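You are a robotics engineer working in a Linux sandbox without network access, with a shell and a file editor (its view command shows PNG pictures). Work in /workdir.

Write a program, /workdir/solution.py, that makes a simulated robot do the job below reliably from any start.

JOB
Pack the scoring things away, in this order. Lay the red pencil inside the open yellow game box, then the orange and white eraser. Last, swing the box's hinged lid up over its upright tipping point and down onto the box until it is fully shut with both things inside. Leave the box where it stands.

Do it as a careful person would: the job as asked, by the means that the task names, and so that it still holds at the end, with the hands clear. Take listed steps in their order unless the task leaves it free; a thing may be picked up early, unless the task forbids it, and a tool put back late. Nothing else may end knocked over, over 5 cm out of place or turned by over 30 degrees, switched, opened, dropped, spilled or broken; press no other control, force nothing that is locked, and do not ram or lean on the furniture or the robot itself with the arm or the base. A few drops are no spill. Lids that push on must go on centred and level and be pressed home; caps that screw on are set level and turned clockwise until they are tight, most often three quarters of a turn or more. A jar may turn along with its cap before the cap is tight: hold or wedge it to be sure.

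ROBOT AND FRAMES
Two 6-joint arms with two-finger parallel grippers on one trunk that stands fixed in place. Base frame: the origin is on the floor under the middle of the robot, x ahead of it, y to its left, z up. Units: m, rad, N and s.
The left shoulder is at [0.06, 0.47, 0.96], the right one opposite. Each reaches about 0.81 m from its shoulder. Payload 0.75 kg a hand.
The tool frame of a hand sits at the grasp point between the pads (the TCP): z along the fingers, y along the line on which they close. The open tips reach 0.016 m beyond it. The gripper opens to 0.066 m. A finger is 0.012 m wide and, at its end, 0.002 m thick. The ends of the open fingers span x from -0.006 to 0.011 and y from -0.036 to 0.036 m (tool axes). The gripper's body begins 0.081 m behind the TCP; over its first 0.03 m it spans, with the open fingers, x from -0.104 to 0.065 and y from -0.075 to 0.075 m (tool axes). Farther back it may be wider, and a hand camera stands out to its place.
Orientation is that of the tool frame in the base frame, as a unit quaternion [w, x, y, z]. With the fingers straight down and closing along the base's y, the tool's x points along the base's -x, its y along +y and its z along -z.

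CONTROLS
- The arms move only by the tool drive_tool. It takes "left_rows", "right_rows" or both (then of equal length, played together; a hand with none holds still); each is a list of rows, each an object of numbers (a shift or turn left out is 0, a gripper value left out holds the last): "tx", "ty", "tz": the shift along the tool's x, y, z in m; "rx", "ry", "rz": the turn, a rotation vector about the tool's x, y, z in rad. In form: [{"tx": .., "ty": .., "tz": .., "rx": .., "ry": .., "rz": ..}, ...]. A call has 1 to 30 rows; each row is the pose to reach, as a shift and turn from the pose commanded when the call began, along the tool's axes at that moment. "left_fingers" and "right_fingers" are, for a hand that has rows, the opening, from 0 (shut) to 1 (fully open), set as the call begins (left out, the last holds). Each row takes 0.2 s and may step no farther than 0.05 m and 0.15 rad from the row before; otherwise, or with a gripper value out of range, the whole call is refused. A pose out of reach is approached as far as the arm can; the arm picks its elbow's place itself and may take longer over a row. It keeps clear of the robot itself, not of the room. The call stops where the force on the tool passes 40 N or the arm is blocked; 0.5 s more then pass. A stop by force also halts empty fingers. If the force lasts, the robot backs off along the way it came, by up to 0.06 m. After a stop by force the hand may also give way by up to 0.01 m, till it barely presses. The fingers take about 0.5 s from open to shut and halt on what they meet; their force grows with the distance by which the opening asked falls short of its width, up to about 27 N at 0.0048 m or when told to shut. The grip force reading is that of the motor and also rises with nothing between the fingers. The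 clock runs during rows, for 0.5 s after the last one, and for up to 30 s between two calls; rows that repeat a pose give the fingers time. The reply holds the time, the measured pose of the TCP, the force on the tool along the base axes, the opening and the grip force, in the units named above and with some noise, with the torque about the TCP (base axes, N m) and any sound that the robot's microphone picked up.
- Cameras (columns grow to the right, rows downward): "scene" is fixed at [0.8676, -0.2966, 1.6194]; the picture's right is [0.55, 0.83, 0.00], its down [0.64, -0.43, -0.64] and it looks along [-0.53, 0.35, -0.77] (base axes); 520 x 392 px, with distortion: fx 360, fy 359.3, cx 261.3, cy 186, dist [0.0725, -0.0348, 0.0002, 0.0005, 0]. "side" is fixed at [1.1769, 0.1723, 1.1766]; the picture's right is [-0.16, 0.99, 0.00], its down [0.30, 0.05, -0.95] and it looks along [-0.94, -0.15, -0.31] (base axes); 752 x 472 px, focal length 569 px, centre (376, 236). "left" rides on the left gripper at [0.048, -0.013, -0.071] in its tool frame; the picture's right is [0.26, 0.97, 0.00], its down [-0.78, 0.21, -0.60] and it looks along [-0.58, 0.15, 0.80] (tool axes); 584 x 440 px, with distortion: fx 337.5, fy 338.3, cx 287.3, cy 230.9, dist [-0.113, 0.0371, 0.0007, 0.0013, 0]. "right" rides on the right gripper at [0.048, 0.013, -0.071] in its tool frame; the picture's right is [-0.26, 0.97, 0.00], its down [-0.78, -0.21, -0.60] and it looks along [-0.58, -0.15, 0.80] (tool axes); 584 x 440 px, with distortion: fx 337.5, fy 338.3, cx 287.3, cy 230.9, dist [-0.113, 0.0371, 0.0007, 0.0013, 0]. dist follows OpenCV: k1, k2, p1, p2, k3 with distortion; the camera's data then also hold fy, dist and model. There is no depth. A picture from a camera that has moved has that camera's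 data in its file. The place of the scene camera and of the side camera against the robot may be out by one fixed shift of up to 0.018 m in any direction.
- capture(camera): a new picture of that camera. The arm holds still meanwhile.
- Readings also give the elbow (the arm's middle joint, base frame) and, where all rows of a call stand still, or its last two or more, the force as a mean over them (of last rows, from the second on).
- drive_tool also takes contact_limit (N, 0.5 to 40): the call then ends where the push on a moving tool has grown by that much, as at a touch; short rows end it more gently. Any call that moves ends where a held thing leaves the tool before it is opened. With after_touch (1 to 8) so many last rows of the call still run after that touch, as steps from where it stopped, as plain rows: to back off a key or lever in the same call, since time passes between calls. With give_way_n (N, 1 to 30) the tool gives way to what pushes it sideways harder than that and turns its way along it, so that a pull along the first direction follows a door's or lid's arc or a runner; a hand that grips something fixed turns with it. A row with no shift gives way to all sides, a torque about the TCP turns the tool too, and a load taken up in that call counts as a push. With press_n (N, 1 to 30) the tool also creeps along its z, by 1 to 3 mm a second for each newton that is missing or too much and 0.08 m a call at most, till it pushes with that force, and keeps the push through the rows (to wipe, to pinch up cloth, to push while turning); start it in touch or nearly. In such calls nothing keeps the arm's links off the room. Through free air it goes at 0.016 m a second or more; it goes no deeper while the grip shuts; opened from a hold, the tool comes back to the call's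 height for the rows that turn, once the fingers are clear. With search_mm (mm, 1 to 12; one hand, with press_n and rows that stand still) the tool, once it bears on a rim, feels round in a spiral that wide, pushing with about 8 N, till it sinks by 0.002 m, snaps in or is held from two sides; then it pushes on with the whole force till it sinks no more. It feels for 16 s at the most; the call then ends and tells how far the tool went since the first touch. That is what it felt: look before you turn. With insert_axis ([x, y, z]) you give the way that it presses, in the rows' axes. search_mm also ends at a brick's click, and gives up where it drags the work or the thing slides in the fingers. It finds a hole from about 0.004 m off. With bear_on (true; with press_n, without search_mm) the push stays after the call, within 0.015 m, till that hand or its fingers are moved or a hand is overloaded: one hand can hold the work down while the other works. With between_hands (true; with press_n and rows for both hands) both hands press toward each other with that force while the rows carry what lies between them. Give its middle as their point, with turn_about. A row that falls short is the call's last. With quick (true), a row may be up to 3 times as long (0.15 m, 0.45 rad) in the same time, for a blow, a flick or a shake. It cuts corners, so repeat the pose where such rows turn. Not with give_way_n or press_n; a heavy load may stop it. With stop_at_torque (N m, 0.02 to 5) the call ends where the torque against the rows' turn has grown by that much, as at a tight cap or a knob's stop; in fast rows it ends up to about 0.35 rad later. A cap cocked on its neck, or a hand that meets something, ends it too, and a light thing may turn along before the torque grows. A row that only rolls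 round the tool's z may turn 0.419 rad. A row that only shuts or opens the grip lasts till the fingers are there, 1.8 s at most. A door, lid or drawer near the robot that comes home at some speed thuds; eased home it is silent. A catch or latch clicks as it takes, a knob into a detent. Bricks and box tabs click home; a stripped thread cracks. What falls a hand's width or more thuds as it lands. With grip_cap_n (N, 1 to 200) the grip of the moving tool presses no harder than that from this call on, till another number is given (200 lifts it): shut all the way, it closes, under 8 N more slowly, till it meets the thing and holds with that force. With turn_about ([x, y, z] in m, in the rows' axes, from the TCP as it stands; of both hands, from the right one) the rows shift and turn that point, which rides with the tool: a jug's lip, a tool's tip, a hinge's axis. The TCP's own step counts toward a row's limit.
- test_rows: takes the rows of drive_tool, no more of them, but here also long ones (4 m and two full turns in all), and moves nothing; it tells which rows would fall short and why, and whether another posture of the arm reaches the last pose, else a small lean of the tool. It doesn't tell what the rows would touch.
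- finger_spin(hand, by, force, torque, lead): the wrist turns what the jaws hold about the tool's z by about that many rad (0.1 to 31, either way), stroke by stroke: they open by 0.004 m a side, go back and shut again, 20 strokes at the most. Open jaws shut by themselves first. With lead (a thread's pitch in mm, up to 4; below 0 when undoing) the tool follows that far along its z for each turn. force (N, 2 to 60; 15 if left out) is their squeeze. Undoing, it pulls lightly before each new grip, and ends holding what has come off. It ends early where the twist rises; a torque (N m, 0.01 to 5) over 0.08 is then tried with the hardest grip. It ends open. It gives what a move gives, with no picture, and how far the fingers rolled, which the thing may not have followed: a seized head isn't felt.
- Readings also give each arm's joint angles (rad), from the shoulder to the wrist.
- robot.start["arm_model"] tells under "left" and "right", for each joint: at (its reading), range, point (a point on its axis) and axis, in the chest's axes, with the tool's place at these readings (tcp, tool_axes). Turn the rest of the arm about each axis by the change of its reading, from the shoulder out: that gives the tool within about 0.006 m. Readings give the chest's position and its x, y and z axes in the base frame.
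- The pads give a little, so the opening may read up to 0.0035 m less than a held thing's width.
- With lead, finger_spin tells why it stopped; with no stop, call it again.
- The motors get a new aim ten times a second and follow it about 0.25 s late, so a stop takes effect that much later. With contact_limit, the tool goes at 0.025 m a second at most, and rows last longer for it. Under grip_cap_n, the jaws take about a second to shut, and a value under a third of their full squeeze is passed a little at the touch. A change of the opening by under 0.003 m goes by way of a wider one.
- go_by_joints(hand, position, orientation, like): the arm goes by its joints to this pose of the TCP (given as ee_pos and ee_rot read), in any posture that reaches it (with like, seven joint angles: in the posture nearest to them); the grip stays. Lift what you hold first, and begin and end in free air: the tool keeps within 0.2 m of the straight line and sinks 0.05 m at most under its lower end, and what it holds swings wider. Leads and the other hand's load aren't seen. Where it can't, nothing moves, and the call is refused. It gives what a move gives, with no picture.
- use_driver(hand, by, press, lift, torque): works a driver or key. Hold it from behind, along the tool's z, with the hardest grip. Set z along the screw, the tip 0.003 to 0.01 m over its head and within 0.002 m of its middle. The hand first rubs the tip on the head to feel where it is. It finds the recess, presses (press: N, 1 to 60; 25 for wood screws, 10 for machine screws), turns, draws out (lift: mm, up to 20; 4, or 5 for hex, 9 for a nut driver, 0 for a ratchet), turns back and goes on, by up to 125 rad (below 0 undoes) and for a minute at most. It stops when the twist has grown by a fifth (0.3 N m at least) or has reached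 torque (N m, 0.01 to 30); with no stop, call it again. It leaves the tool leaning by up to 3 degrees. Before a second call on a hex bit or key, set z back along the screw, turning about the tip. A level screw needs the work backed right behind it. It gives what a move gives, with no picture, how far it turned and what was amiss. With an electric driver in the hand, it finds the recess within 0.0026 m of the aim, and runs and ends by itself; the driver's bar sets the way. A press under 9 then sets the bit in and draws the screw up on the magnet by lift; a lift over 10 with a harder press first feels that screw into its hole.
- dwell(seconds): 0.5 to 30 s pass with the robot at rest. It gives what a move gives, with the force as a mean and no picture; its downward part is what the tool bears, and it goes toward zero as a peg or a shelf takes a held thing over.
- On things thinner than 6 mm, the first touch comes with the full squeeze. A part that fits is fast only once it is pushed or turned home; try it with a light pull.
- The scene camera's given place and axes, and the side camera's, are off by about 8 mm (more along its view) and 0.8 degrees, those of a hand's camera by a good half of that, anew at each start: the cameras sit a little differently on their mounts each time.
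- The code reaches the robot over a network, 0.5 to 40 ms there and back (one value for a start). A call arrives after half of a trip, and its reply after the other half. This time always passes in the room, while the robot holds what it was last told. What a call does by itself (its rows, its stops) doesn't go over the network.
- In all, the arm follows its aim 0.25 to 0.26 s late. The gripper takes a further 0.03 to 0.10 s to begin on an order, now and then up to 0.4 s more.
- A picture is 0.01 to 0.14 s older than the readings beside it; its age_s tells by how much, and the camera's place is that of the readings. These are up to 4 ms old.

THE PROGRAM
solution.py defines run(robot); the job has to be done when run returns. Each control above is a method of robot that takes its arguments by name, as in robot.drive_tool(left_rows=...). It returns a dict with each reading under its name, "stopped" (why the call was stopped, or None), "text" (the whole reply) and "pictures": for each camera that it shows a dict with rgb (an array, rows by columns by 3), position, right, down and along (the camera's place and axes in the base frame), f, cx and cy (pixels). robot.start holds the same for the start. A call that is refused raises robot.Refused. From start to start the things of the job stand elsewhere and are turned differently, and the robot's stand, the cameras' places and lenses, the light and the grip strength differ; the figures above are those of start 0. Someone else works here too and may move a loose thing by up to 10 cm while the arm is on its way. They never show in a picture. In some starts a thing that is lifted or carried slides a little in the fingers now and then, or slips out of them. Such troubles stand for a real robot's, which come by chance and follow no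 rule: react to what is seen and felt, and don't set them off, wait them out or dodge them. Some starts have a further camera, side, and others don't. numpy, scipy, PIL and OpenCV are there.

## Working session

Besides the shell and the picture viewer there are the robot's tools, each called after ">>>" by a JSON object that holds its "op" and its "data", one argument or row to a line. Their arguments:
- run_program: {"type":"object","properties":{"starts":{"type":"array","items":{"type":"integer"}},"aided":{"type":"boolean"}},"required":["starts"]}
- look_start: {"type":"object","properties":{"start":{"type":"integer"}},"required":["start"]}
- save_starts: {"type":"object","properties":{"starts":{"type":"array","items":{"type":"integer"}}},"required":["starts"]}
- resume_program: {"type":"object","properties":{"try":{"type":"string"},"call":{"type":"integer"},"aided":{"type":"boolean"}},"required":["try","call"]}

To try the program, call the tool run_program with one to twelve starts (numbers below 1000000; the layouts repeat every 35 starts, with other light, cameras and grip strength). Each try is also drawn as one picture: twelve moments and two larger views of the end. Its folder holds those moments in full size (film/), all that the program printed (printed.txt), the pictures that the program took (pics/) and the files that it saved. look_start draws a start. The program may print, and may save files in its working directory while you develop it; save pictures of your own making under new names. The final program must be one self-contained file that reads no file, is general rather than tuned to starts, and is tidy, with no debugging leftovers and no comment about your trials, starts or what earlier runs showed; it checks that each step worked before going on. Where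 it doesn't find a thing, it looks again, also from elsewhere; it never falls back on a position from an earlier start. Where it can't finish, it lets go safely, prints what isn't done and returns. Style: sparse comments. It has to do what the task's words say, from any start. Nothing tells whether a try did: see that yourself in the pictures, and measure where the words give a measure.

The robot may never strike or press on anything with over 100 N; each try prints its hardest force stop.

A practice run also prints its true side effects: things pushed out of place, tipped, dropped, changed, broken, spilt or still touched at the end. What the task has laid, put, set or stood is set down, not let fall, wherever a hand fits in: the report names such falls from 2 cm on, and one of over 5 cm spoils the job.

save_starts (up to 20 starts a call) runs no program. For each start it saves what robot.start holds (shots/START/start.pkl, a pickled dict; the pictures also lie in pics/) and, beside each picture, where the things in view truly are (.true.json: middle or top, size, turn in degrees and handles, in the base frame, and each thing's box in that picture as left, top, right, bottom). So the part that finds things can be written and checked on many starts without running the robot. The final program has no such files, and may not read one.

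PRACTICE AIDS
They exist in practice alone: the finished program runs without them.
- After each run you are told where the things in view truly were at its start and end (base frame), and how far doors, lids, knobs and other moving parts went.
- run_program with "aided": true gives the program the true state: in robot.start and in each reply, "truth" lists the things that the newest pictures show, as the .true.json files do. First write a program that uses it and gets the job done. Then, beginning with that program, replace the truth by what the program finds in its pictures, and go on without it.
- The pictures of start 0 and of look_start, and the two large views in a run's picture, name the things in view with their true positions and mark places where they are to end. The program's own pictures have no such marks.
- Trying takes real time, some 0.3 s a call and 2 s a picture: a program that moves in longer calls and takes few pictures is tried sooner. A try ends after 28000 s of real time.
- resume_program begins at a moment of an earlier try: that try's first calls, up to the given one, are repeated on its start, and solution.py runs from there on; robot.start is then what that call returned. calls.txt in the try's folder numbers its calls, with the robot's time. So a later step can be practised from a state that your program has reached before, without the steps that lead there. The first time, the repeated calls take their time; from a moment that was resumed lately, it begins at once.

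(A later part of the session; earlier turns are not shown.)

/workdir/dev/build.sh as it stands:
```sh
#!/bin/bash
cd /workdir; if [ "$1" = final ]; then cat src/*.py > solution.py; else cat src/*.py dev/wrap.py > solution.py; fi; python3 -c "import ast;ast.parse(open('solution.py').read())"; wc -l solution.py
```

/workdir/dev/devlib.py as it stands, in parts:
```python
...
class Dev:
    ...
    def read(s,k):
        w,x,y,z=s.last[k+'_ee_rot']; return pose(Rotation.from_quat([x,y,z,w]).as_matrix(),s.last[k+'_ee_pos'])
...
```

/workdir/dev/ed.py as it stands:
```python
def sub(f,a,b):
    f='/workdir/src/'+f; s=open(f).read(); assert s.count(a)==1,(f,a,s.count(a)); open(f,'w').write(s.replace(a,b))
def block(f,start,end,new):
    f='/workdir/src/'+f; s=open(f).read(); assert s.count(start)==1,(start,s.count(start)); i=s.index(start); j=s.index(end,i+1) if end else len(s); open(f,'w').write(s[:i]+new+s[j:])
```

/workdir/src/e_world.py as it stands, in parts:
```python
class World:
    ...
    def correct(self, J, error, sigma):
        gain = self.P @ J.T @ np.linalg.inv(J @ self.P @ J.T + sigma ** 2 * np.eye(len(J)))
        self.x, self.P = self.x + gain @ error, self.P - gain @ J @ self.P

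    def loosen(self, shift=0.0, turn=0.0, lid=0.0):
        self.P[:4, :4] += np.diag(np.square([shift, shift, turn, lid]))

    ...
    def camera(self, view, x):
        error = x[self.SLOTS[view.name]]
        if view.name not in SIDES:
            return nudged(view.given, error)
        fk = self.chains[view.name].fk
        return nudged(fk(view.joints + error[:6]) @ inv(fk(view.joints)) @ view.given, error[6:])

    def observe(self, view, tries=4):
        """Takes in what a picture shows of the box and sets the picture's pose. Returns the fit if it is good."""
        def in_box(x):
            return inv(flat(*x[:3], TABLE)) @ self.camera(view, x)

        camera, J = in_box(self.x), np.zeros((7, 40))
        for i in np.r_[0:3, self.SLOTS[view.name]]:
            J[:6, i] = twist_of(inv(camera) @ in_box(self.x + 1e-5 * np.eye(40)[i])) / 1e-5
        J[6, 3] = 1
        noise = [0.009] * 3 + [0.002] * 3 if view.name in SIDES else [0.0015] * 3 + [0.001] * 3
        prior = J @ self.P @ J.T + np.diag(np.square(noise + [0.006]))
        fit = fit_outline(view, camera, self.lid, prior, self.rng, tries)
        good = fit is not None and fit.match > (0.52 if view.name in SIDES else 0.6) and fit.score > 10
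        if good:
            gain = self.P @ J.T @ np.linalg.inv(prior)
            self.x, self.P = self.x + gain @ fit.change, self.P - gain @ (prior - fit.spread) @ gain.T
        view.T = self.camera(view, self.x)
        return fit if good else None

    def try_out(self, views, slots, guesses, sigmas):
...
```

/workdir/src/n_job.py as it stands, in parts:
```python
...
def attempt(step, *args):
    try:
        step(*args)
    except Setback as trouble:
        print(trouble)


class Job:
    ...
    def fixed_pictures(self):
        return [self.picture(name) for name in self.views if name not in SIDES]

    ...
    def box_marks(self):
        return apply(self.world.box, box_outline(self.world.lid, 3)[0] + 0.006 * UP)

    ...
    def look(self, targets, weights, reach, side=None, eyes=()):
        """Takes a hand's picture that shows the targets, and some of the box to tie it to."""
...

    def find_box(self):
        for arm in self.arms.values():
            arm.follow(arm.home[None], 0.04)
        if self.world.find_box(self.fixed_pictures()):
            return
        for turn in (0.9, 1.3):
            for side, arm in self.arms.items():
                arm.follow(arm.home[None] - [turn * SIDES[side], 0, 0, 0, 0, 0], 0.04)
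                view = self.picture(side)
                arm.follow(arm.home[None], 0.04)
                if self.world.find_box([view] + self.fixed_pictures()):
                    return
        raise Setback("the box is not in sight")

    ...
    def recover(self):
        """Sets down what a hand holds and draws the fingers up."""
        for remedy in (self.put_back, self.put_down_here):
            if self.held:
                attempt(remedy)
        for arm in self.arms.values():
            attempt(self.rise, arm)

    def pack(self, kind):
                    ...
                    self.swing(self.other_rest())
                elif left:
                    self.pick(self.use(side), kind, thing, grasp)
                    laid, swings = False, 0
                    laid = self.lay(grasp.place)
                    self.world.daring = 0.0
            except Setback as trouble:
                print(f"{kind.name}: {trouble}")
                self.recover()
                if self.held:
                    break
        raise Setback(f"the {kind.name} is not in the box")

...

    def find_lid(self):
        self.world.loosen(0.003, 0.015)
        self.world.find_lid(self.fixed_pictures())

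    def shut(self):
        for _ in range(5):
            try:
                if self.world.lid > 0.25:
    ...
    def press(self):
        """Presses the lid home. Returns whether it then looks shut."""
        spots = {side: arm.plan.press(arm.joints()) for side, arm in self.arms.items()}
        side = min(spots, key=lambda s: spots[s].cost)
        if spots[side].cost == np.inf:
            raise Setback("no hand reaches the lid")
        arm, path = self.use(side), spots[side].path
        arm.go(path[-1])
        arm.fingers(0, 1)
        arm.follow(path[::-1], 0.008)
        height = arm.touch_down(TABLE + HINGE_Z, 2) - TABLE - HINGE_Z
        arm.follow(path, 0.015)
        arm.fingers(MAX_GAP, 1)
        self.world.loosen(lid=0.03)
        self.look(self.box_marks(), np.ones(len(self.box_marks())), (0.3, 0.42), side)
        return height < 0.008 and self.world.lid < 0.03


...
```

```bash
cd /workdir; cat > /tmp/e1.py <<'EOF'
exec(open('dev/ed.py').read())
sub('n_job.py','''    def find_lid(self):
        self.world.loosen(0.003, 0.015)
        self.world.find_lid(self.fixed_pictures())
''','''    def find_lid(self):
        """Finds the lid's angle with the fixed cameras; where it is not as expected, a hand's picture decides."""
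        expected, views = self.world.lid, self.fixed_pictures()
        self.world.loosen(0.003, 0.015)
        if not self.world.find_lid(views) or abs(self.world.lid - expected) > 0.12:
            self.world.find_lid([self.look_at_box()] + views)
''')
sub('n_job.py','''        self.look(self.box_marks(), np.ones(len(self.box_marks())), (0.3, 0.42), side)
''','''        self.look_at_box(side)
''')
sub('n_job.py','''    def find_box(self):
''','''    def look_at_box(self, side=None):
        marks = self.box_marks()
        return self.look(marks, np.ones(len(marks)), (0.3, 0.42), side)

    def find_box(self):
''')
sub('e_world.py','''        view.T = self.camera(view, self.x)
        return fit if good else None
''','''        if self.lid < 0:
            self.correct(J[6:], -self.x[3:4], 0.003)
        view.T = self.camera(view, self.x)
        return fit if good else None
''')
EOF
python3 /tmp/e1.py; dev/build.sh; cat src/g_plan.py
```

```text
1709 solution.py


Room = namedtuple("Room", "spare tips body load")
Grasp = namedtuple("Grasp", "cost pitch opening path grip place", defaults=[None] * 5)
Place = namedtuple("Place", "cost path spot", defaults=[None] * 2)
Route = namedtuple("Route", "cost path")
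Swing = namedtuple("Swing", "cost edge flip steps")
JOINT_REACH = np.array([0.5, 0.45, 0.35, 0.16, 0.2, 0.09])
DOWN, NO_LOAD = np.diag([-1.0, 1, -1]), np.zeros((0, 4))
HOVER, CARRY, RELEASE = 0.034, 0.052, 0.01
BITE, PLAY, RIM_GAP = 0.021, 0.009, 0.007
LONG_WAY = 2.2


def thing_balls(kind, T):
    length, width, height = kind.size
    r = height / 2
    x, y = combinations(np.linspace(-1, 1, int(length / 0.014)) * (length / 2 - r), np.unique([r - width / 2, width / 2 - r]))
    return np.c_[apply(T, np.c_[x, y, 0 * x + r]), 0 * x + r]


def thing_slab(kind, T):
    return slab(T, np.multiply(kind.size, [-0.5, -0.5, 0]), np.multiply(kind.size, [0.5, 0.5, 1]))


def travel(a, b):
    return np.linalg.norm((b - a) * JOINT_REACH, axis=-1)


def dense(path, step=0.008):
    return np.concatenate([np.linspace(a, b, int(travel(a, b) / step) + 2) for a, b in zip(path, path[1:])])


def cheapest_way(nodes, strain, doubt):
    """Route from the first posture to the second. Links are checked only when needed; doubt favours short ones till then."""
    at = strain(nodes)
    nodes, at = nodes[at < np.inf], at[at < np.inf]
    length = travel(nodes[:, None], nodes)
    cost, tried = length * (1 + doubt * length) * (at[:, None] + at) / 2 + 0.03, np.eye(len(nodes), dtype=bool)
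    cost[0, 1] = cost[1, 0] = 0.01
    for left in range(250, -1, -1):
        total, after = dijkstra(cost if left else np.where(tried, cost, np.inf), indices=1, return_predecessors=True)
        if total[0] == np.inf:
            break
        path = [0]
        while path[-1] != 1:
            path.append(after[path[-1]])
        fresh = [(i, j) for i, j in zip(path, path[1:]) if not tried[i, j]]
        fresh = fresh or [(i, j) for i in path for j in path if i < j and not tried[i, j]]
        if not fresh or not left:
            return Route(total[0], dense(nodes[path]))
        for i, j in fresh:
            cost[i, j] = cost[j, i] = length[i, j] * strain(dense(nodes[[i, j]])).mean() + 0.03
            tried[i, j] = tried[j, i] = True
    return Route(np.inf, None)


def levelled(T, like):
    """The nearest poses that differ from the given one only by a level shift and a turn about the vertical."""
    M = T[:, :3, :3] @ like[:3, :3].T
    yaw = np.arctan2(M[:, 1, 0] - M[:, 0, 1], M[:, 0, 0] + M[:, 1, 1])
    return flat(T[:, 0, 3], T[:, 1, 3], yaw, like[2, 3]) @ pose(like[:3, :3], np.zeros(3))


def standing(R, spot, opening):
    """Tool poses with the lowest edge of the fingertips resting at a spot."""
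    balls = finger_balls(opening)
    tip = R @ np.array([PAD_X, 0, TIP_Z])
    lowest = (R[..., 2, :] @ balls[:, :3].T - balls[:, 3]).min(-1)
    return pose(R, spot - np.concatenate([tip[..., :2], lowest[..., None]], -1))


def fork(edge, flip, angle, dip, veer, radius, bite=BITE, carry=0.0, out=0.0):
    """Pose in the box's frame, and opening, of fingers that lie loosely astride a side edge of the lid.

    carry 1 puts the edge on the finger inside the lid, -1 on the one outside; out draws the fingers back.
    """
    L = lid_frame(angle)
    radial, normal, inward = L[..., :3, 0], L[..., :3, 2], np.array([0, -edge, 0])
    z = np.stack(np.broadcast_arrays(np.sin(veer) * np.cos(dip), -edge * np.cos(veer) * np.cos(dip), -np.sin(dip)), -1)
    slant = np.arctan2((z * normal).sum(-1), z @ inward)
    opening = (2 * PLAY + BITE * np.abs(np.tan(slant))) / np.cos(slant)
    deep = bite + opening / 2 * np.abs(np.sin(slant))
    across = (bite - BITE / 2) * np.tan(slant) + carry * PLAY
    tips = (L[..., :3, 3] + np.asarray(radius)[..., None] * radial + (deep - BOX_W / 2)[..., None] * inward
            + across[..., None] * normal)
    back = TIP_Z + out * (deep + opening / 2 * np.abs(np.sin(slant)) + 0.02) / (z @ inward)
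    return aimed(z, flip * np.cross(radial, z), tips - back[..., None] * z), opening


def lowest_angle(dip, veer, radius, bite=BITE):
    """The lid's angle when the finger under it is just clear of the tray's rim."""
    from_tip = (bite + 0.012 * np.abs(np.sin(veer))) / (np.cos(dip) * np.cos(veer))
    thickness = (0.0024 + 0.37 * from_tip) * np.hypot(1, np.tan(dip) / np.cos(veer))
    return (RIM_GAP + thickness + BOX_H - HINGE_Z) / radius


class Planner:
    """Chooses postures and paths for one arm. Costs are infinite for what does not fit."""

    def __init__(self, world, side):
        self.world, self.side, self.chain = world, side, world.chains[side]

    def room(self, Q, opening, load=NO_LOAD, margin=0.008, lid=None):
        """For each posture: the room to spare, the least heights of the fingers (or load) and of the rest, the load's mean height."""
        world = self.world
        T, elbow, wrist = self.chain.links(Q)
        tips, body = np.r_[finger_balls(opening), load], body_balls(self.side, opening)
        limbs, thick = limb_balls(self.chain, elbow, wrist)
        pts = np.concatenate([apply(T, np.r_[tips, body][:, :3]), limbs], -2)
        radii, n = np.r_[tips[:, 3], body[:, 3], thick], len(tips)
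        margins = np.r_[np.full(n, margin), 0.005 + 0.07 * np.linalg.norm(body[:, :3], axis=1), 0 * thick + 0.015]
        margins *= 1 - 0.8 * world.daring
        solids = lid_slabs(world.box, world.lid if lid is None else lid) + [STAND]
        solids += [thing_slab(kind, T) for kind, T in world.laid.items()]
        d = np.min([wall_distance(pts, world.box)] + [slab_distance(pts, solid) for solid in solids], 0)
        for glass in world.glasses:
            d = np.minimum(d, post_distance(pts, glass, GLASS_R + 0.01 - 0.012 * world.daring, TABLE + GLASS_H + 0.003))
        height = pts[..., 2] - TABLE
        d[:, n:] = np.minimum(d[:, n:], height[:, n:])
        d[:, :-10] = np.minimum(d[:, :-10], post_distance(pts[:, :-10], self.chain.shoulder, 0.07, 1.02))
        own = np.linalg.norm(pts[:, n:-12, None] - limbs[:, None, 1:], axis=-1).min(-1)
        d[:, n:-12] = np.minimum(d[:, n:-12], own - 0.015)
        height -= radii
        return Room((d - radii - margins).min(1), height[:, :n].min(1), height[:, n:].min(1),
                    height[:, n - max(len(load), 1):n].mean(1))

    def rate(self, T, opening, **options):
        """Joints for tool poses, and a cost for tight room, joints near their ends and a low hand."""
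        Q, slack = self.chain.ik(T)
        cost, ok = np.full(slack.shape, np.inf), slack > 0.08
        if ok.any():
            room = self.room(Q[ok], opening, **options)
            strain = ramp(room.spare, 0.025, 0) ** 2 + ramp(slack[ok], 0.35, 0.08) ** 2 + ramp(room.body, 0.11, 0.02) / 2
            cost[ok] = np.where(room.spare > 0, strain, np.inf)
        return Q, cost

    def rate_lines(self, T, opening, **options):
        """As rate, for short runs of poses along the last axis."""
        Q, cost = self.rate(T, opening, **options)
        return Q, np.where(np.abs(np.diff(Q, axis=-2)).max((-1, -2)) < 0.45, cost.max(-1), np.inf)

    def route(self, start, goal, opening, load=NO_LOAD, lid=None):
        """Joint path between two postures: high with an empty hand, low with a load."""
        given, rng = self.room(np.array([start, goal]), opening, load, lid=lid), self.world.rng
        least_spare, least_height = min(0, given.spare.min() - 0.002), min(0.024, given.tips.min() - 0.002)

        def strain(Q):
            room = self.room(Q, opening, load, lid=lid)
            height = (np.abs(room.tips - CARRY) + room.load - room.tips) / 0.02 if len(load) else 3 * ramp(room.tips, 0.13, 0.02)
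            height += 3 * ramp(room.body, 0.12, 0.04) + 8 * ramp(room.spare, 0.025, -0.005) ** 2
            return np.where((room.spare > least_spare) & (room.tips > least_height), 1 + height, np.inf)

        ends = self.chain.fk(np.array([start, goal]))
        raised = np.concatenate([shifted(ends, h * UP) for h in (0.03, 0.06, 0.1, 0.15)])
        for spread, doubt in ((0.05, 0), (0.1, 2), (0.16, 8), (0.22, 25)):
            share = np.clip(rng.uniform(-0.3, 1.3, (300, 1)), 0, 1)
            noise = rng.normal(size=(300, 6)) * spread * rng.random((300, 1))
            T = nudged(self.chain.fk(start + share * (goal - start)), noise * [2, 2, 2, 0, 0, 0])
            noise[:, 5] = np.abs(noise[:, 5]) * 2 if spread > 0.1 or not len(load) else noise[:, 5] / 8
            if len(load):
                T[::2] = levelled(T[::2], ends[1])
            Q, slack = self.chain.ik(np.r_[raised, shifted(T, noise[:, 3:])])
            found = cheapest_way(np.r_[[start, goal], Q[slack > 0.08]], strain, doubt)
            if found.cost < np.inf:
                break
        return found

    def vantage(self, view, now, targets, weights, reach, eyes):
        """Posture from which the hand's camera sees most of the weighted targets, away from these eyes, and its merit."""
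        rng, n, weights = self.world.rng, 3000, weights / weights.sum()
        mount = inv(self.chain.fk(view.joints)) @ view.given
        focus = targets[rng.choice(len(targets), (n, 3), p=weights)].mean(1)
        turn, rise = rng.uniform(0, 2 * np.pi, n), rng.uniform(0.5, 1.5, n)
        ray = np.c_[np.cos(turn) * np.cos(rise), np.sin(turn) * np.cos(rise), -np.sin(rise)]
        cameras = aimed(ray, rng.normal(size=(n, 3)), focus - ray * rng.uniform(*reach, (n, 1)))
        cameras = nudged(cameras, np.array([-0.2, 0, 0, 0, 0, 0]))
        Q, cost = self.rate(cameras @ inv(mount), MAX_GAP, margin=0.03)
        cost += 2 * ramp((cameras @ inv(mount))[:, 2, 3] - TABLE, 0.14, 0.06) + 0.5 * travel(now, Q)
        cost += 2 * ramp((cameras @ inv(mount))[:, 2, 2], -0.5, -0.1)
        cost += sum(2 * ramp(np.linalg.norm(cameras[:, :3, 3] - eye, axis=1), 0.2, 0.05) for eye in eyes)
        Q, cameras, cost = Q[cost < np.inf], cameras[cost < np.inf], cost[cost < np.inf]
        if not len(Q):
            return None, -np.inf
        merit = sight(self.world, view, targets, cameras) @ weights - 0.15 * cost
        return Q[merit.argmax()], merit.max()

    def grasps(self, kind, thing, lid=None):
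        """Ways to pinch a lying thing, best first; each path runs from the grip up to the hover.

        Fingers that are set askew turn the thing as they close.
        """
        pitches, rolls, spots, found = np.linspace(-0.87, 0.87, 11), [0, 0.17, -0.17], [0] if kind.orange else [0, 0.025, -0.025], []
        if self.world.daring:
            pitches, rolls = np.linspace(-1.05, 1.05, 13), rolls + [0.3, -0.3]
            spots += [0.015, -0.015] if kind.orange else [0.055, -0.055]
        for askew in (0, 0.3, 0.6, 0.8):
            back, turn, along, pitch, roll, slant = combinations([0, np.pi], np.unique([askew, -askew]), spots, pitches, rolls, [0, 1])
            R = thing[:3, :3] @ axis_rot(2, back + turn) @ axis_rot(0, roll) @ axis_rot(1, pitch) @ DOWN
            way = np.where(slant[:, None], R[:, :, 2] / R[:, 2:, 2], UP)
            bias = 0.8 * pitch ** 2 + 3 * np.abs(roll) + 14 * np.abs(along) + 0.1 * slant + 2 * askew + 4 * askew ** 2
            for narrow, across in enumerate(kind.openings[:1 + (askew < 0.5)]):
                opening = min((across + 0.016 * np.sin(askew)) / np.cos(askew), MAX_GAP)
                G = standing(R, thing[:3, 3] + along[:, None] * thing[:3, 0], opening)
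                T = shifted(G[:, None], way[:, None] * np.linspace(0, HOVER, 4)[:, None])
                Q, cost = self.rate_lines(T, opening, lid=lid)
                cost += bias + 0.4 * narrow
                grips = inv(G) @ pose(thing[:3, :3] @ axis_rot(2, back + turn), thing[:3, 3])
                found += [Grasp(cost[i], pitch[i], opening, Q[i], grips[i]) for i in np.flatnonzero(cost < np.inf)]
        return sorted(found, key=lambda grasp: grasp.cost)

    def tray_places(self, kind, grip, roll=0.0, lid=None):
        """Spots in the tray for a thing held so and rolled about its length, with the paths up from them and their costs."""
        x, y, yaw = combinations(np.linspace(0.04, 0.24, 9), np.linspace(-0.066, 0.066, 7), np.arange(0, 2 * np.pi, np.pi / 12))
        spots = self.world.box @ flat(x, y, yaw, FLOOR)
        pts = apply(spots, thing_balls(kind, np.eye(4))[:, :3])
        free = np.min([inside_by(pts, self.world.box).min(1)]
                      + [slab_distance(pts, thing_slab(other, T)).min(1) - 0.006 for other, T in self.world.laid.items()], 0)
        spots, free, opening = spots[free > 0.022], free[free > 0.022], kind.size[1] + RELEASE
        G = standing(spots[:, :3, :3] @ axis_rot(0, roll) @ grip[:3, :3].T, spots[:, :3, 3], opening)
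        G[:, :2, 3] += (spots - G @ grip)[:, :2, 3]
        T = shifted(G[:, None], np.linspace(0, CARRY - FLOOR, 3)[:, None] * UP)
        Q, cost = self.rate_lines(T, opening, load=thing_balls(kind, grip), lid=lid)
        return spots, Q, cost + 1.5 * ramp(free, 0.05, 0.02) + 2 * abs(roll)

    def crowding(self, kind, spots, later):
        """How much harder the thing, at each spot, makes it for this arm to lay a later one."""
        options = [self.tray_places(later, inv(standing(axis_rot(1, pitch) @ DOWN, np.zeros(3), 0)), lid=WIDE_OPEN)
                   for pitch in (0.45, -0.45)]
        places, cost = options[0][0], np.minimum(options[0][2], options[1][2])
        if cost.min() == np.inf:
            return 0
        pts = apply(places[cost < np.inf], thing_balls(later, np.eye(4))[:, :3])
        extra = cost[cost < np.inf] - cost.min()
        return np.array([extra[slab_distance(pts, thing_slab(kind, T)).min(1) > 0.04].min(initial=2.5) for T in spots])

    def place(self, kind, grip, now, lid=None, later=None):
        """Where in the tray to lay the held thing, leaving room for a later one; the path runs from there up."""
        best, crowding = Place(np.inf), None
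        for roll in np.array([0, 1, -1, 2, -2]) * (0.2 if kind.orange else 0.3):
            if best.cost < 1.2 + 3 * abs(roll):
                break
            spots, Q, cost = self.tray_places(kind, grip, roll, lid)
            if crowding is None:
                crowding = sum(Planner(self.world, side).crowding(kind, spots, later) for side in SIDES if later)
            cost += travel(now, Q[:, -1]) + 0.7 * crowding
            if cost.min(initial=np.inf) < best.cost:
                best = Place(cost.min(), Q[cost.argmin()], spots[cost.argmin()])
        return best

    def table_places(self, kind, thing, grip, now):
        """Spots on the table to move the thing to, with the paths up from them and their costs."""
        world, origin, steps = self.world, thing[:3, 3], np.arange(-0.27, 0.28, 0.03)
        x, y, yaw = combinations(origin[0] + steps, origin[1] + steps, np.arange(0, 2 * np.pi, np.pi / 6))
        spots = flat(x, y, yaw, TABLE)
        # However the table's edge runs, a spot lies no nearer to it than the box or the origin does.
        known = np.r_[apply(world.box, [edge[0] for edge in ring(0, BOX_L, BOX_W / 2, 0)]), [origin]]
        inward = axis_rot(2, np.linspace(-0.8, 0.8, 9))[:, :, 0].T
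        ok = (spots[:, :3, 3] @ inward > (known @ inward).min(0) - 0.005).all(1)
        pts = apply(spots, thing_balls(kind, np.eye(4))[:, :3])
        ok &= inside_by(pts, world.box).max(1) < -0.025
        spots, clutter = spots[ok], clutter_at(world, pts[ok], thing_slab(kind, thing))
        T = shifted((spots @ inv(grip))[:, None], np.linspace(0, CARRY, 3)[:, None] * UP)
        Q, cost = self.rate_lines(T, kind.size[1] + RELEASE, load=thing_balls(kind, grip))
        return spots, Q, cost + 9 * clutter + 6 * np.linalg.norm(spots[:, :3, 3] - origin, axis=1) + travel(now, Q[:, -1])

    def aside(self, kind, thing, grip, now):
        """A spot on the table from where one of the arms can take the thing to the wide open box."""
        spots, Q, cost = self.table_places(kind, thing, grip, now)
        spots, Q, cost = spots[cost < np.inf], Q[cost < np.inf], cost[cost < np.inf]
        planners, best = [Planner(self.world, side) for side in SIDES], Place(np.inf)
        if not len(spots):
            return best
        upright = [standing(spots[:, :3, :3] @ axis_rot(2, back) @ DOWN, spots[:, :3, 3], 0) for back in (0, np.pi)]
        rank = cost + np.min([p.rate(T, kind.openings[0], margin=0.02, lid=WIDE_OPEN)[1] for p in planners for T in upright], 0).clip(0, 3)
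        for _ in range(10):
            i = rank.argmin()
            if rank[i] + 1 >= best.cost:
                break
            total = cost[i] + min(p.transfer(kind, spots[i], now, WIDE_OPEN).cost for p in planners)
            if total < best.cost and self.route(now, Q[i, -1], kind.size[1], thing_balls(kind, grip)).cost < LONG_WAY:
                best = Place(total, Q[i], spots[i])
            rank += 1.5 * (np.linalg.norm(spots[:, :3, 3] - spots[i, :3, 3], axis=1) < 0.05)
            rank[i] = np.inf
        return best

    def distinct_grasps(self, kind, thing, lid):
        """The best grasp of each pitch, best first."""
        return sorted({g.pitch: g for g in self.grasps(kind, thing, lid)[::-1]}.values(), key=lambda g: g.cost)

    def transfer(self, kind, thing, now, lid):
        """The best grasp that also lets this arm lay the thing in the tray; its cost counts both."""
        best = Grasp(np.inf)
        for grasp in self.distinct_grasps(kind, thing, lid):
            if grasp.cost < best.cost - 0.6:
                place = self.place(kind, grasp.grip, grasp.path[-1], lid)
                cost = grasp.cost + place.cost + 0.3 * travel(now, grasp.path[-1])
                if cost < best.cost:
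                    best = grasp._replace(cost=cost, place=place)
        if best.place and lid < LEANING:
            load = thing_balls(kind, best.grip)
            if self.route(best.path[-1], best.place.path[-1], kind.size[1], load, lid).cost > LONG_WAY:
                return Grasp(np.inf)
        return best

    def detour(self, kind, thing):
        """A grasp by which this arm can set the thing aside for a second go."""
        best = Grasp(np.inf)
        for grasp in self.distinct_grasps(kind, thing, None)[:7]:
            if grasp.cost + 4 < best.cost:
                place = self.aside(kind, thing, grasp.grip, grasp.path[-1])
                best = min(best, grasp._replace(cost=grasp.cost + place.cost, place=place), key=lambda g: g.cost)
        return best

    def swing(self, start, end):
        """The best way to lead the lid between two angles (end 0: down to the rim); steps hold angle, dip, veer, radius."""
        shapes = np.array(combinations(np.radians([20, 28, 36, 44]), np.radians(range(-42, 43, 14)), [0.12, 0.16, 0.2, 0.24]))
        dip, veer, radius = shapes
        near = (np.abs(shapes[:, :, None] - shapes[:, None]) < np.array([0.15, 0.25, 0.045])[:, None, None]).all(0)
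        bias = 0.3 * (dip - 0.6) ** 2 + 0.5 * veer ** 2 + 3 * np.abs(radius - 0.21)
        angles, best = np.linspace(start, end or 0.1, int(abs(start - end) / 0.2) + 2), Swing(np.inf, 0, 0, None)
        for edge, flip in zip(*combinations([1, -1], [1, -1])):
            total, before, trail = None, None, []
            for i, angle in enumerate(angles):
                last = i == len(angles) - 1
                at = lowest_angle(*shapes) + PLAY / radius if last and not end else angle + 0 * dip
                Q, cost = self.rate_fork(edge, flip, at, shapes, i == 0 or last)
                cost += bias + (1.5 * (0.24 - radius) / 0.04 if last and not end else 0)
                if i:
                    step = travel(before[:, None], Q)
                    sums = total[:, None] + np.where(near & (step < 0.16), 60 * step ** 2, np.inf)
                    trail.append(sums.argmin(0))
                    cost += sums.min(0)
                total, before = cost, Q
                if total.min() == np.inf:
                    break
            if total.min() / len(angles) < best.cost:
                chosen = [total.argmin()]
                for choice in trail[::-1]:
                    chosen.append(choice[chosen[-1]])
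                steps = np.c_[angles, shapes.T[chosen[::-1]]]
                steps[-1, 0] = end or lowest_angle(*steps[-1, 1:])
                best = Swing(total.min() / len(angles), edge, flip, steps)
        return best

    def rate_fork(self, edge, flip, angles, shapes, entry):
        """Rates the fingers astride the lid, wherever it lies between them, and on entry also their way in."""
        poses, openings = fork(edge, flip, angles[:, None], *shapes[:, :, None], out=np.array([0, 0.5, 1] if entry else [0, 0]))
        Q, cost = self.chain.ik(self.world.box @ poses[:, 0])[0], np.full(len(angles), np.inf)
        groups = np.c_[np.ceil(openings[:, 0] / 0.004) * 0.004, np.round(angles / 0.01) * 0.01]
        for opening, angle in np.unique(groups[groups[:, 0] < 0.06], axis=0):
            pick = (groups == [opening, angle]).all(1)
            cost[pick] = self.rate_lines(self.world.box @ poses[pick], opening, margin=0.003, lid=angle)[1]
        return Q, cost

    def press(self, now):
        """Path up from a spot near the front of the shut lid, for the closed fingertips."""
        x, y, yaw, pitch = combinations([0.17, 0.22, 0.26], [-0.07, 0, 0.07], np.arange(0, 2 * np.pi, np.pi / 6), np.linspace(-0.6, 0.6, 7))
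        G = standing(axis_rot(2, yaw) @ axis_rot(1, pitch) @ DOWN, apply(self.world.box, np.c_[x, y, 0 * x + HINGE_Z]), 0)
        Q, cost = self.rate_lines(shifted(G[:, None], np.linspace(0.012, 0.06, 4)[:, None] * UP), 0, lid=0)
        cost += pitch ** 2 + 8 * (0.26 - x) + 2 * np.abs(y) + 0.5 * travel(now, Q[:, -1])
        return Place(cost.min(), Q[cost.argmin()], G[cost.argmin()])
```

```bash
cd /workdir; cat > /tmp/e1.py <<'EOF'
exec(open('dev/ed.py').read())
sub('n_job.py','''                self.recover()
                self.find_lid()
''','''                self.recover()
                attempt(self.find_lid)
''')
EOF
python3 /tmp/e1.py; dev/build.sh; cat dev/mk.sh; time dev/mk.sh 20 7 2>&1 | tail -20; cat src/a_kin.py src/b_cam.py
```

```text
1709 solution.py
#!/bin/bash
export OMP_NUM_THREADS=1 OPENBLAS_NUM_THREADS=1
cd /workdir; printf '%s\n' "$@" | xargs -P2 -I{} sh -c 'python3 dev/mock.py {} > /tmp/mock_{}.txt 2>&1; cat /tmp/mock{}/trace.txt | grep "^ *#" > /tmp/mock_{}.trace; rm /tmp/mock{}/trace.txt'
for s in "$@"; do grep -E '^(RESULT|END|Not|lid:|pencil:|eraser:|The|Trace|[A-Za-z]*Error)' /tmp/mock_$s.txt | cut -c1-250; done
END t 289.9 calls 192 pics 33 cpu 59
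RESULT 20 lid 0.6 {'pencil': 0.034, 'eraser': 0.045} {'slack': 0.0357, 'tipwall': 0.0002, 'body': 0.0185, '-over': 0.004, 'load': 0.0123, '-carry': -0.1164, '-drop': -0.0035}
END t 295.7999999999998 calls 187 pics 27 cpu 42
RESULT 7 lid 0.0 {'pencil': 0.045, 'eraser': 0.044} {'slack': 0.1635, 'tipwall': 0.0073, 'body': 0.0145, 'load': 0.0044, '-carry': -0.0533, '-drop': -0.0038, '-over': 0.004}
from collections import namedtuple

import cv2
import numpy as np
from scipy.sparse.csgraph import dijkstra
from scipy.spatial.transform import Rotation

UP = np.array([0.0, 0.0, 1.0])
UPPER, FORE, HAND_LEN, CRANK = 0.3058, 0.3, 0.1998, 0.196
TOOL_AT_ZERO = np.array([[0.0, 0, 1], [0, 1, 0], [-1, 0, 0]])


def unit(v):
    v = np.asarray(v, float)
    return v / np.maximum(np.linalg.norm(v, axis=-1, keepdims=True), 1e-12)


def wrap(a):
    return (a + np.pi) % (2 * np.pi) - np.pi


def ramp(x, a, b):
    return np.clip((x - a) / (b - a), 0, 1)


def rot(vec):
    return Rotation.from_rotvec(np.reshape(vec, (-1, 3))).as_matrix().reshape(np.shape(vec) + (3,))


def rotvec(R):
    return Rotation.from_matrix(R).as_rotvec()


def axis_rot(axis, a):
    a = np.asarray(a, float)
    i, j = (axis + 1) % 3, (axis + 2) % 3
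    R = np.zeros(a.shape + (3, 3))
    R[..., axis, axis] = 1
    R[..., i, i] = R[..., j, j] = np.cos(a)
    R[..., j, i] = np.sin(a)
    R[..., i, j] = -np.sin(a)
    return R


def pose(R, p):
    R, p = np.asarray(R, float), np.asarray(p, float)
    T = np.zeros(np.broadcast_shapes(R.shape[:-2], p.shape[:-1]) + (4, 4))
    T[..., :3, :3], T[..., :3, 3], T[..., 3, 3] = R, p, 1
    return T


def inv(T):
    Rt = np.swapaxes(T[..., :3, :3], -1, -2)
    return pose(Rt, -(Rt @ T[..., :3, 3:])[..., 0])


def apply(T, pts):
    return np.asarray(pts, float) @ np.swapaxes(T[..., :3, :3], -1, -2) + (
        T[..., None, :3, 3] if T.ndim > 2 else T[:3, 3])


def shifted(T, d):
    return pose(T[..., :3, :3], T[..., :3, 3] + d)


def nudged(T, twist):
    return T @ pose(rot(twist[..., :3]), twist[..., 3:6])


def twist_of(T):
    return np.r_[rotvec(T[:3, :3]), T[:3, 3]]


def aimed(z, y, p):
    """Pose at p with this z axis and its y axis as near as can be to y."""
    z = unit(z)
    x = unit(np.cross(y, z))
    return pose(np.stack([x, np.cross(z, x), np.broadcast_to(z, x.shape)], -1), p)


def flat(x, y, yaw, z):
    return pose(axis_rot(2, yaw), np.stack(np.broadcast_arrays(x, y, z), -1))


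def combinations(*values):
    return [g.ravel() for g in np.meshgrid(*values, indexing="ij")]


def between(A, B, s):
    turn = rotvec(A[:3, :3].T @ B[:3, :3])
    s = np.asarray(s, float)[..., None]
    return pose(A[:3, :3] @ rot(s * turn), A[:3, 3] + s * (B[:3, 3] - A[:3, 3]))


def gap(A, B):
    return np.linalg.norm(A[:3, 3] - B[:3, 3]), np.linalg.norm(rotvec(A[:3, :3].T @ B[:3, :3]))


class Chain:
    """Kinematics of one arm. Joints: waist, shoulder, elbow, roll, pitch, roll."""

    REAL = [0, 1, 3, 4, 5, 6]

    def __init__(self, start, side):
        model = start["arm_model"][side]
        self.shoulder = np.add(start["chest position"], model["point"][1])
        mirror = np.sign(model["axis"][0][2])
        self.sign = np.array([mirror, 1, 1, mirror, 1, mirror])
        self.low, self.high = np.array(model["range"])[self.REAL].T
        # A straight elbow or wrist is singular.
        self.low[2], self.low[4] = CRANK + 0.2, 0.15

    def from_reading(self, angles):
        return np.array(angles)[self.REAL] * self.sign

    def links(self, q):
        """Tool pose, elbow and wrist."""
        yaw = axis_rot(2, q[..., 0])
        elbow = self.shoulder + UPPER * (yaw @ axis_rot(1, q[..., 1] + CRANK))[..., 2]
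        fore = yaw @ axis_rot(1, q[..., 1] + q[..., 2] - np.pi / 2)
        wrist = elbow + FORE * fore[..., 0]
        R = fore @ axis_rot(0, q[..., 3]) @ axis_rot(1, q[..., 4]) @ axis_rot(0, q[..., 5]) @ TOOL_AT_ZERO
        return pose(R, wrist + HAND_LEN * R[..., 2]), elbow, wrist

    def fk(self, q):
        return self.links(q)[0]

    def axes(self, q):
        """Direction of each joint's axis and a point on it."""
        T, elbow, wrist = self.links(q)
        yaw = axis_rot(2, q[0])
        fore = yaw @ axis_rot(1, q[1] + q[2] - np.pi / 2) @ axis_rot(0, q[3])
        return (np.array([UP, yaw[:, 1], yaw[:, 1], fore[:, 0], fore[:, 1], T[:3, 2]]),
                np.array([self.shoulder, self.shoulder, elbow, wrist, wrist, wrist]))

    def gravity(self, q):
        along, at = self.axes(q)
        weights = [(7.8, 0.3 * at[1] + 0.7 * at[2], 2), (7.4, 0.4 * at[2] + 0.6 * at[3], 3),
                   (7.8, apply(self.fk(q), [-0.012, 0, -0.11]), 6)]
        return sum(w * (np.cross(p - at, -UP) * along).sum(1) * (np.arange(6) < n) for w, p, n in weights)

    def ik(self, T):
        """Elbow-up joints for a pose, and how far they stay within reach and range (below 0: not)."""
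        w = T[..., :3, 3] - HAND_LEN * T[..., :3, 2] - self.shoulder
        r, d = np.hypot(w[..., 0], w[..., 1]), np.linalg.norm(w, axis=-1)
        bend = np.arccos(np.clip((d * d - UPPER ** 2 - FORE ** 2) / (2 * UPPER * FORE), -1, 1))
        q0 = np.arctan2(w[..., 1], w[..., 0])
        q1 = np.arctan2(r, w[..., 2]) - np.arctan2(FORE * np.sin(bend), UPPER + FORE * np.cos(bend)) - CRANK
        q2 = bend + CRANK
        fore = axis_rot(2, q0) @ axis_rot(1, q1 + q2 - np.pi / 2)
        M = np.swapaxes(fore, -1, -2) @ T[..., :3, :3] @ TOOL_AT_ZERO.T
        q = np.stack([q0, q1, q2, np.arctan2(M[..., 1, 0], -M[..., 2, 0]), np.arccos(np.clip(M[..., 0, 0], -1, 1)),
                      np.arctan2(M[..., 0, 1], M[..., 0, 2])], -1)
        return q, np.minimum(q - self.low, self.high - q).min(-1)


class View:
    """A picture with its lens, its camera's pose and the pixels that the arms cover."""

    def __init__(self, name, pic, joints=None):
        self.name, self.joints, self.rgb = name, joints, pic["rgb"]
        self.h, self.w = self.rgb.shape[:2]
        self.f = np.array([pic["f"], pic.get("fy", pic["f"])])
        self.c = np.array([pic["cx"], pic["cy"]])
        self.dist = np.array(pic.get("dist", np.zeros(5)), float)
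        axes = np.stack([pic["right"], pic["down"], pic["along"]], 1)
        self.T = self.given = pose(Rotation.from_matrix(axes).as_matrix(), pic["position"])
        self.log = blur(np.log(self.rgb.astype(np.float32) + 20), 0.7)
        self.covered = np.zeros((self.h, self.w), np.float32)

    def project(self, pts, T=None):
        """Pixels of points, and whether each lies in the picture."""
        T = self.T if T is None else T
        p = (pts - T[..., None, :3, 3]) @ T[..., :3, :3]
        z = np.maximum(p[..., 2], 1e-3)
        x, y = p[..., 0] / z, p[..., 1] / z
        r2 = np.minimum(x * x + y * y, 2.0)
        k1, k2, p1, p2, k3 = self.dist
        k = 1 + r2 * (k1 + r2 * (k2 + r2 * k3))
        u = (x * k + 2 * p1 * x * y + p2 * (r2 + 2 * x * x)) * self.f[0] + self.c[0]
        v = (y * k + 2 * p2 * x * y + p1 * (r2 + 2 * y * y)) * self.f[1] + self.c[1]
        inside = (r2 < 2.0) & (p[..., 2] > 0.01) & (u > 1) & (u < self.w - 2) & (v > 1) & (v < self.h - 2)
        return np.clip(np.stack([u, v], -1), -1e4, 1e4), inside

    def sees(self, pts, T=None):
        px, inside = self.project(pts, T)
        return px, inside & (lookup(self.covered, px) < 0.5)

    def cover_balls(self, centres, radii):
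        depth = (centres - self.T[:3, 3]) @ self.T[:3, 2]
        for px, z, r in zip(self.project(centres)[0], depth, radii):
            if z > 2 * r:
                cv2.circle(self.covered, tuple(int(a) for a in px), int(self.f[0] * r / z) + 2, 1.0, -1)

    def cover_fingers(self, mount, balls):
        near = np.zeros((self.h, self.w), np.uint8)
        for finger in (balls[balls[:, 1] > 0], balls[balls[:, 1] < 0]):
            pts = np.concatenate([finger[:, :3] + finger[:, 3:] * d for d in np.r_[np.eye(3), -np.eye(3)]])
            p = apply(inv(mount), pts)
            px = p[:, :2] / np.maximum(p[:, 2:], 0.004) * self.f * 0.95 + self.c
            cv2.fillConvexPoly(near, cv2.convexHull(px.astype(np.int32)), 1)
        dark = np.ptp(self.log, axis=-1) < 0.3
        dark &= self.log.mean(-1) < np.percentile(self.log.mean(-1)[near > 0], 70) + 0.25
        self.covered[grown(near, 4) | grown(grown(near, 30) & dark, 4)] = 1


def lookup(img, px):
    """Bilinear samples of an image at any array of pixel places."""
    rows = np.asarray(px, np.float32).reshape(-1, 2)
    n = len(rows)
    rows = np.concatenate([rows, np.zeros((1024 - n % 1024, 2), np.float32)]).reshape(-1, 1024, 2)
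    out = cv2.remap(img, rows, None, cv2.INTER_LINEAR, borderMode=cv2.BORDER_REPLICATE)
    return out.reshape((-1,) + img.shape[2:])[:n].reshape(px.shape[:-1] + img.shape[2:])


def blur(img, sigma):
    return cv2.GaussianBlur(img, (0, 0), sigma)


def grown(mask, px):
    return cv2.dilate(mask.astype(np.uint8), cv2.getStructuringElement(cv2.MORPH_ELLIPSE, (2 * px + 1,) * 2)) > 0
real	0m59.235s
user	1m39.539s
sys	0m1.280s
```

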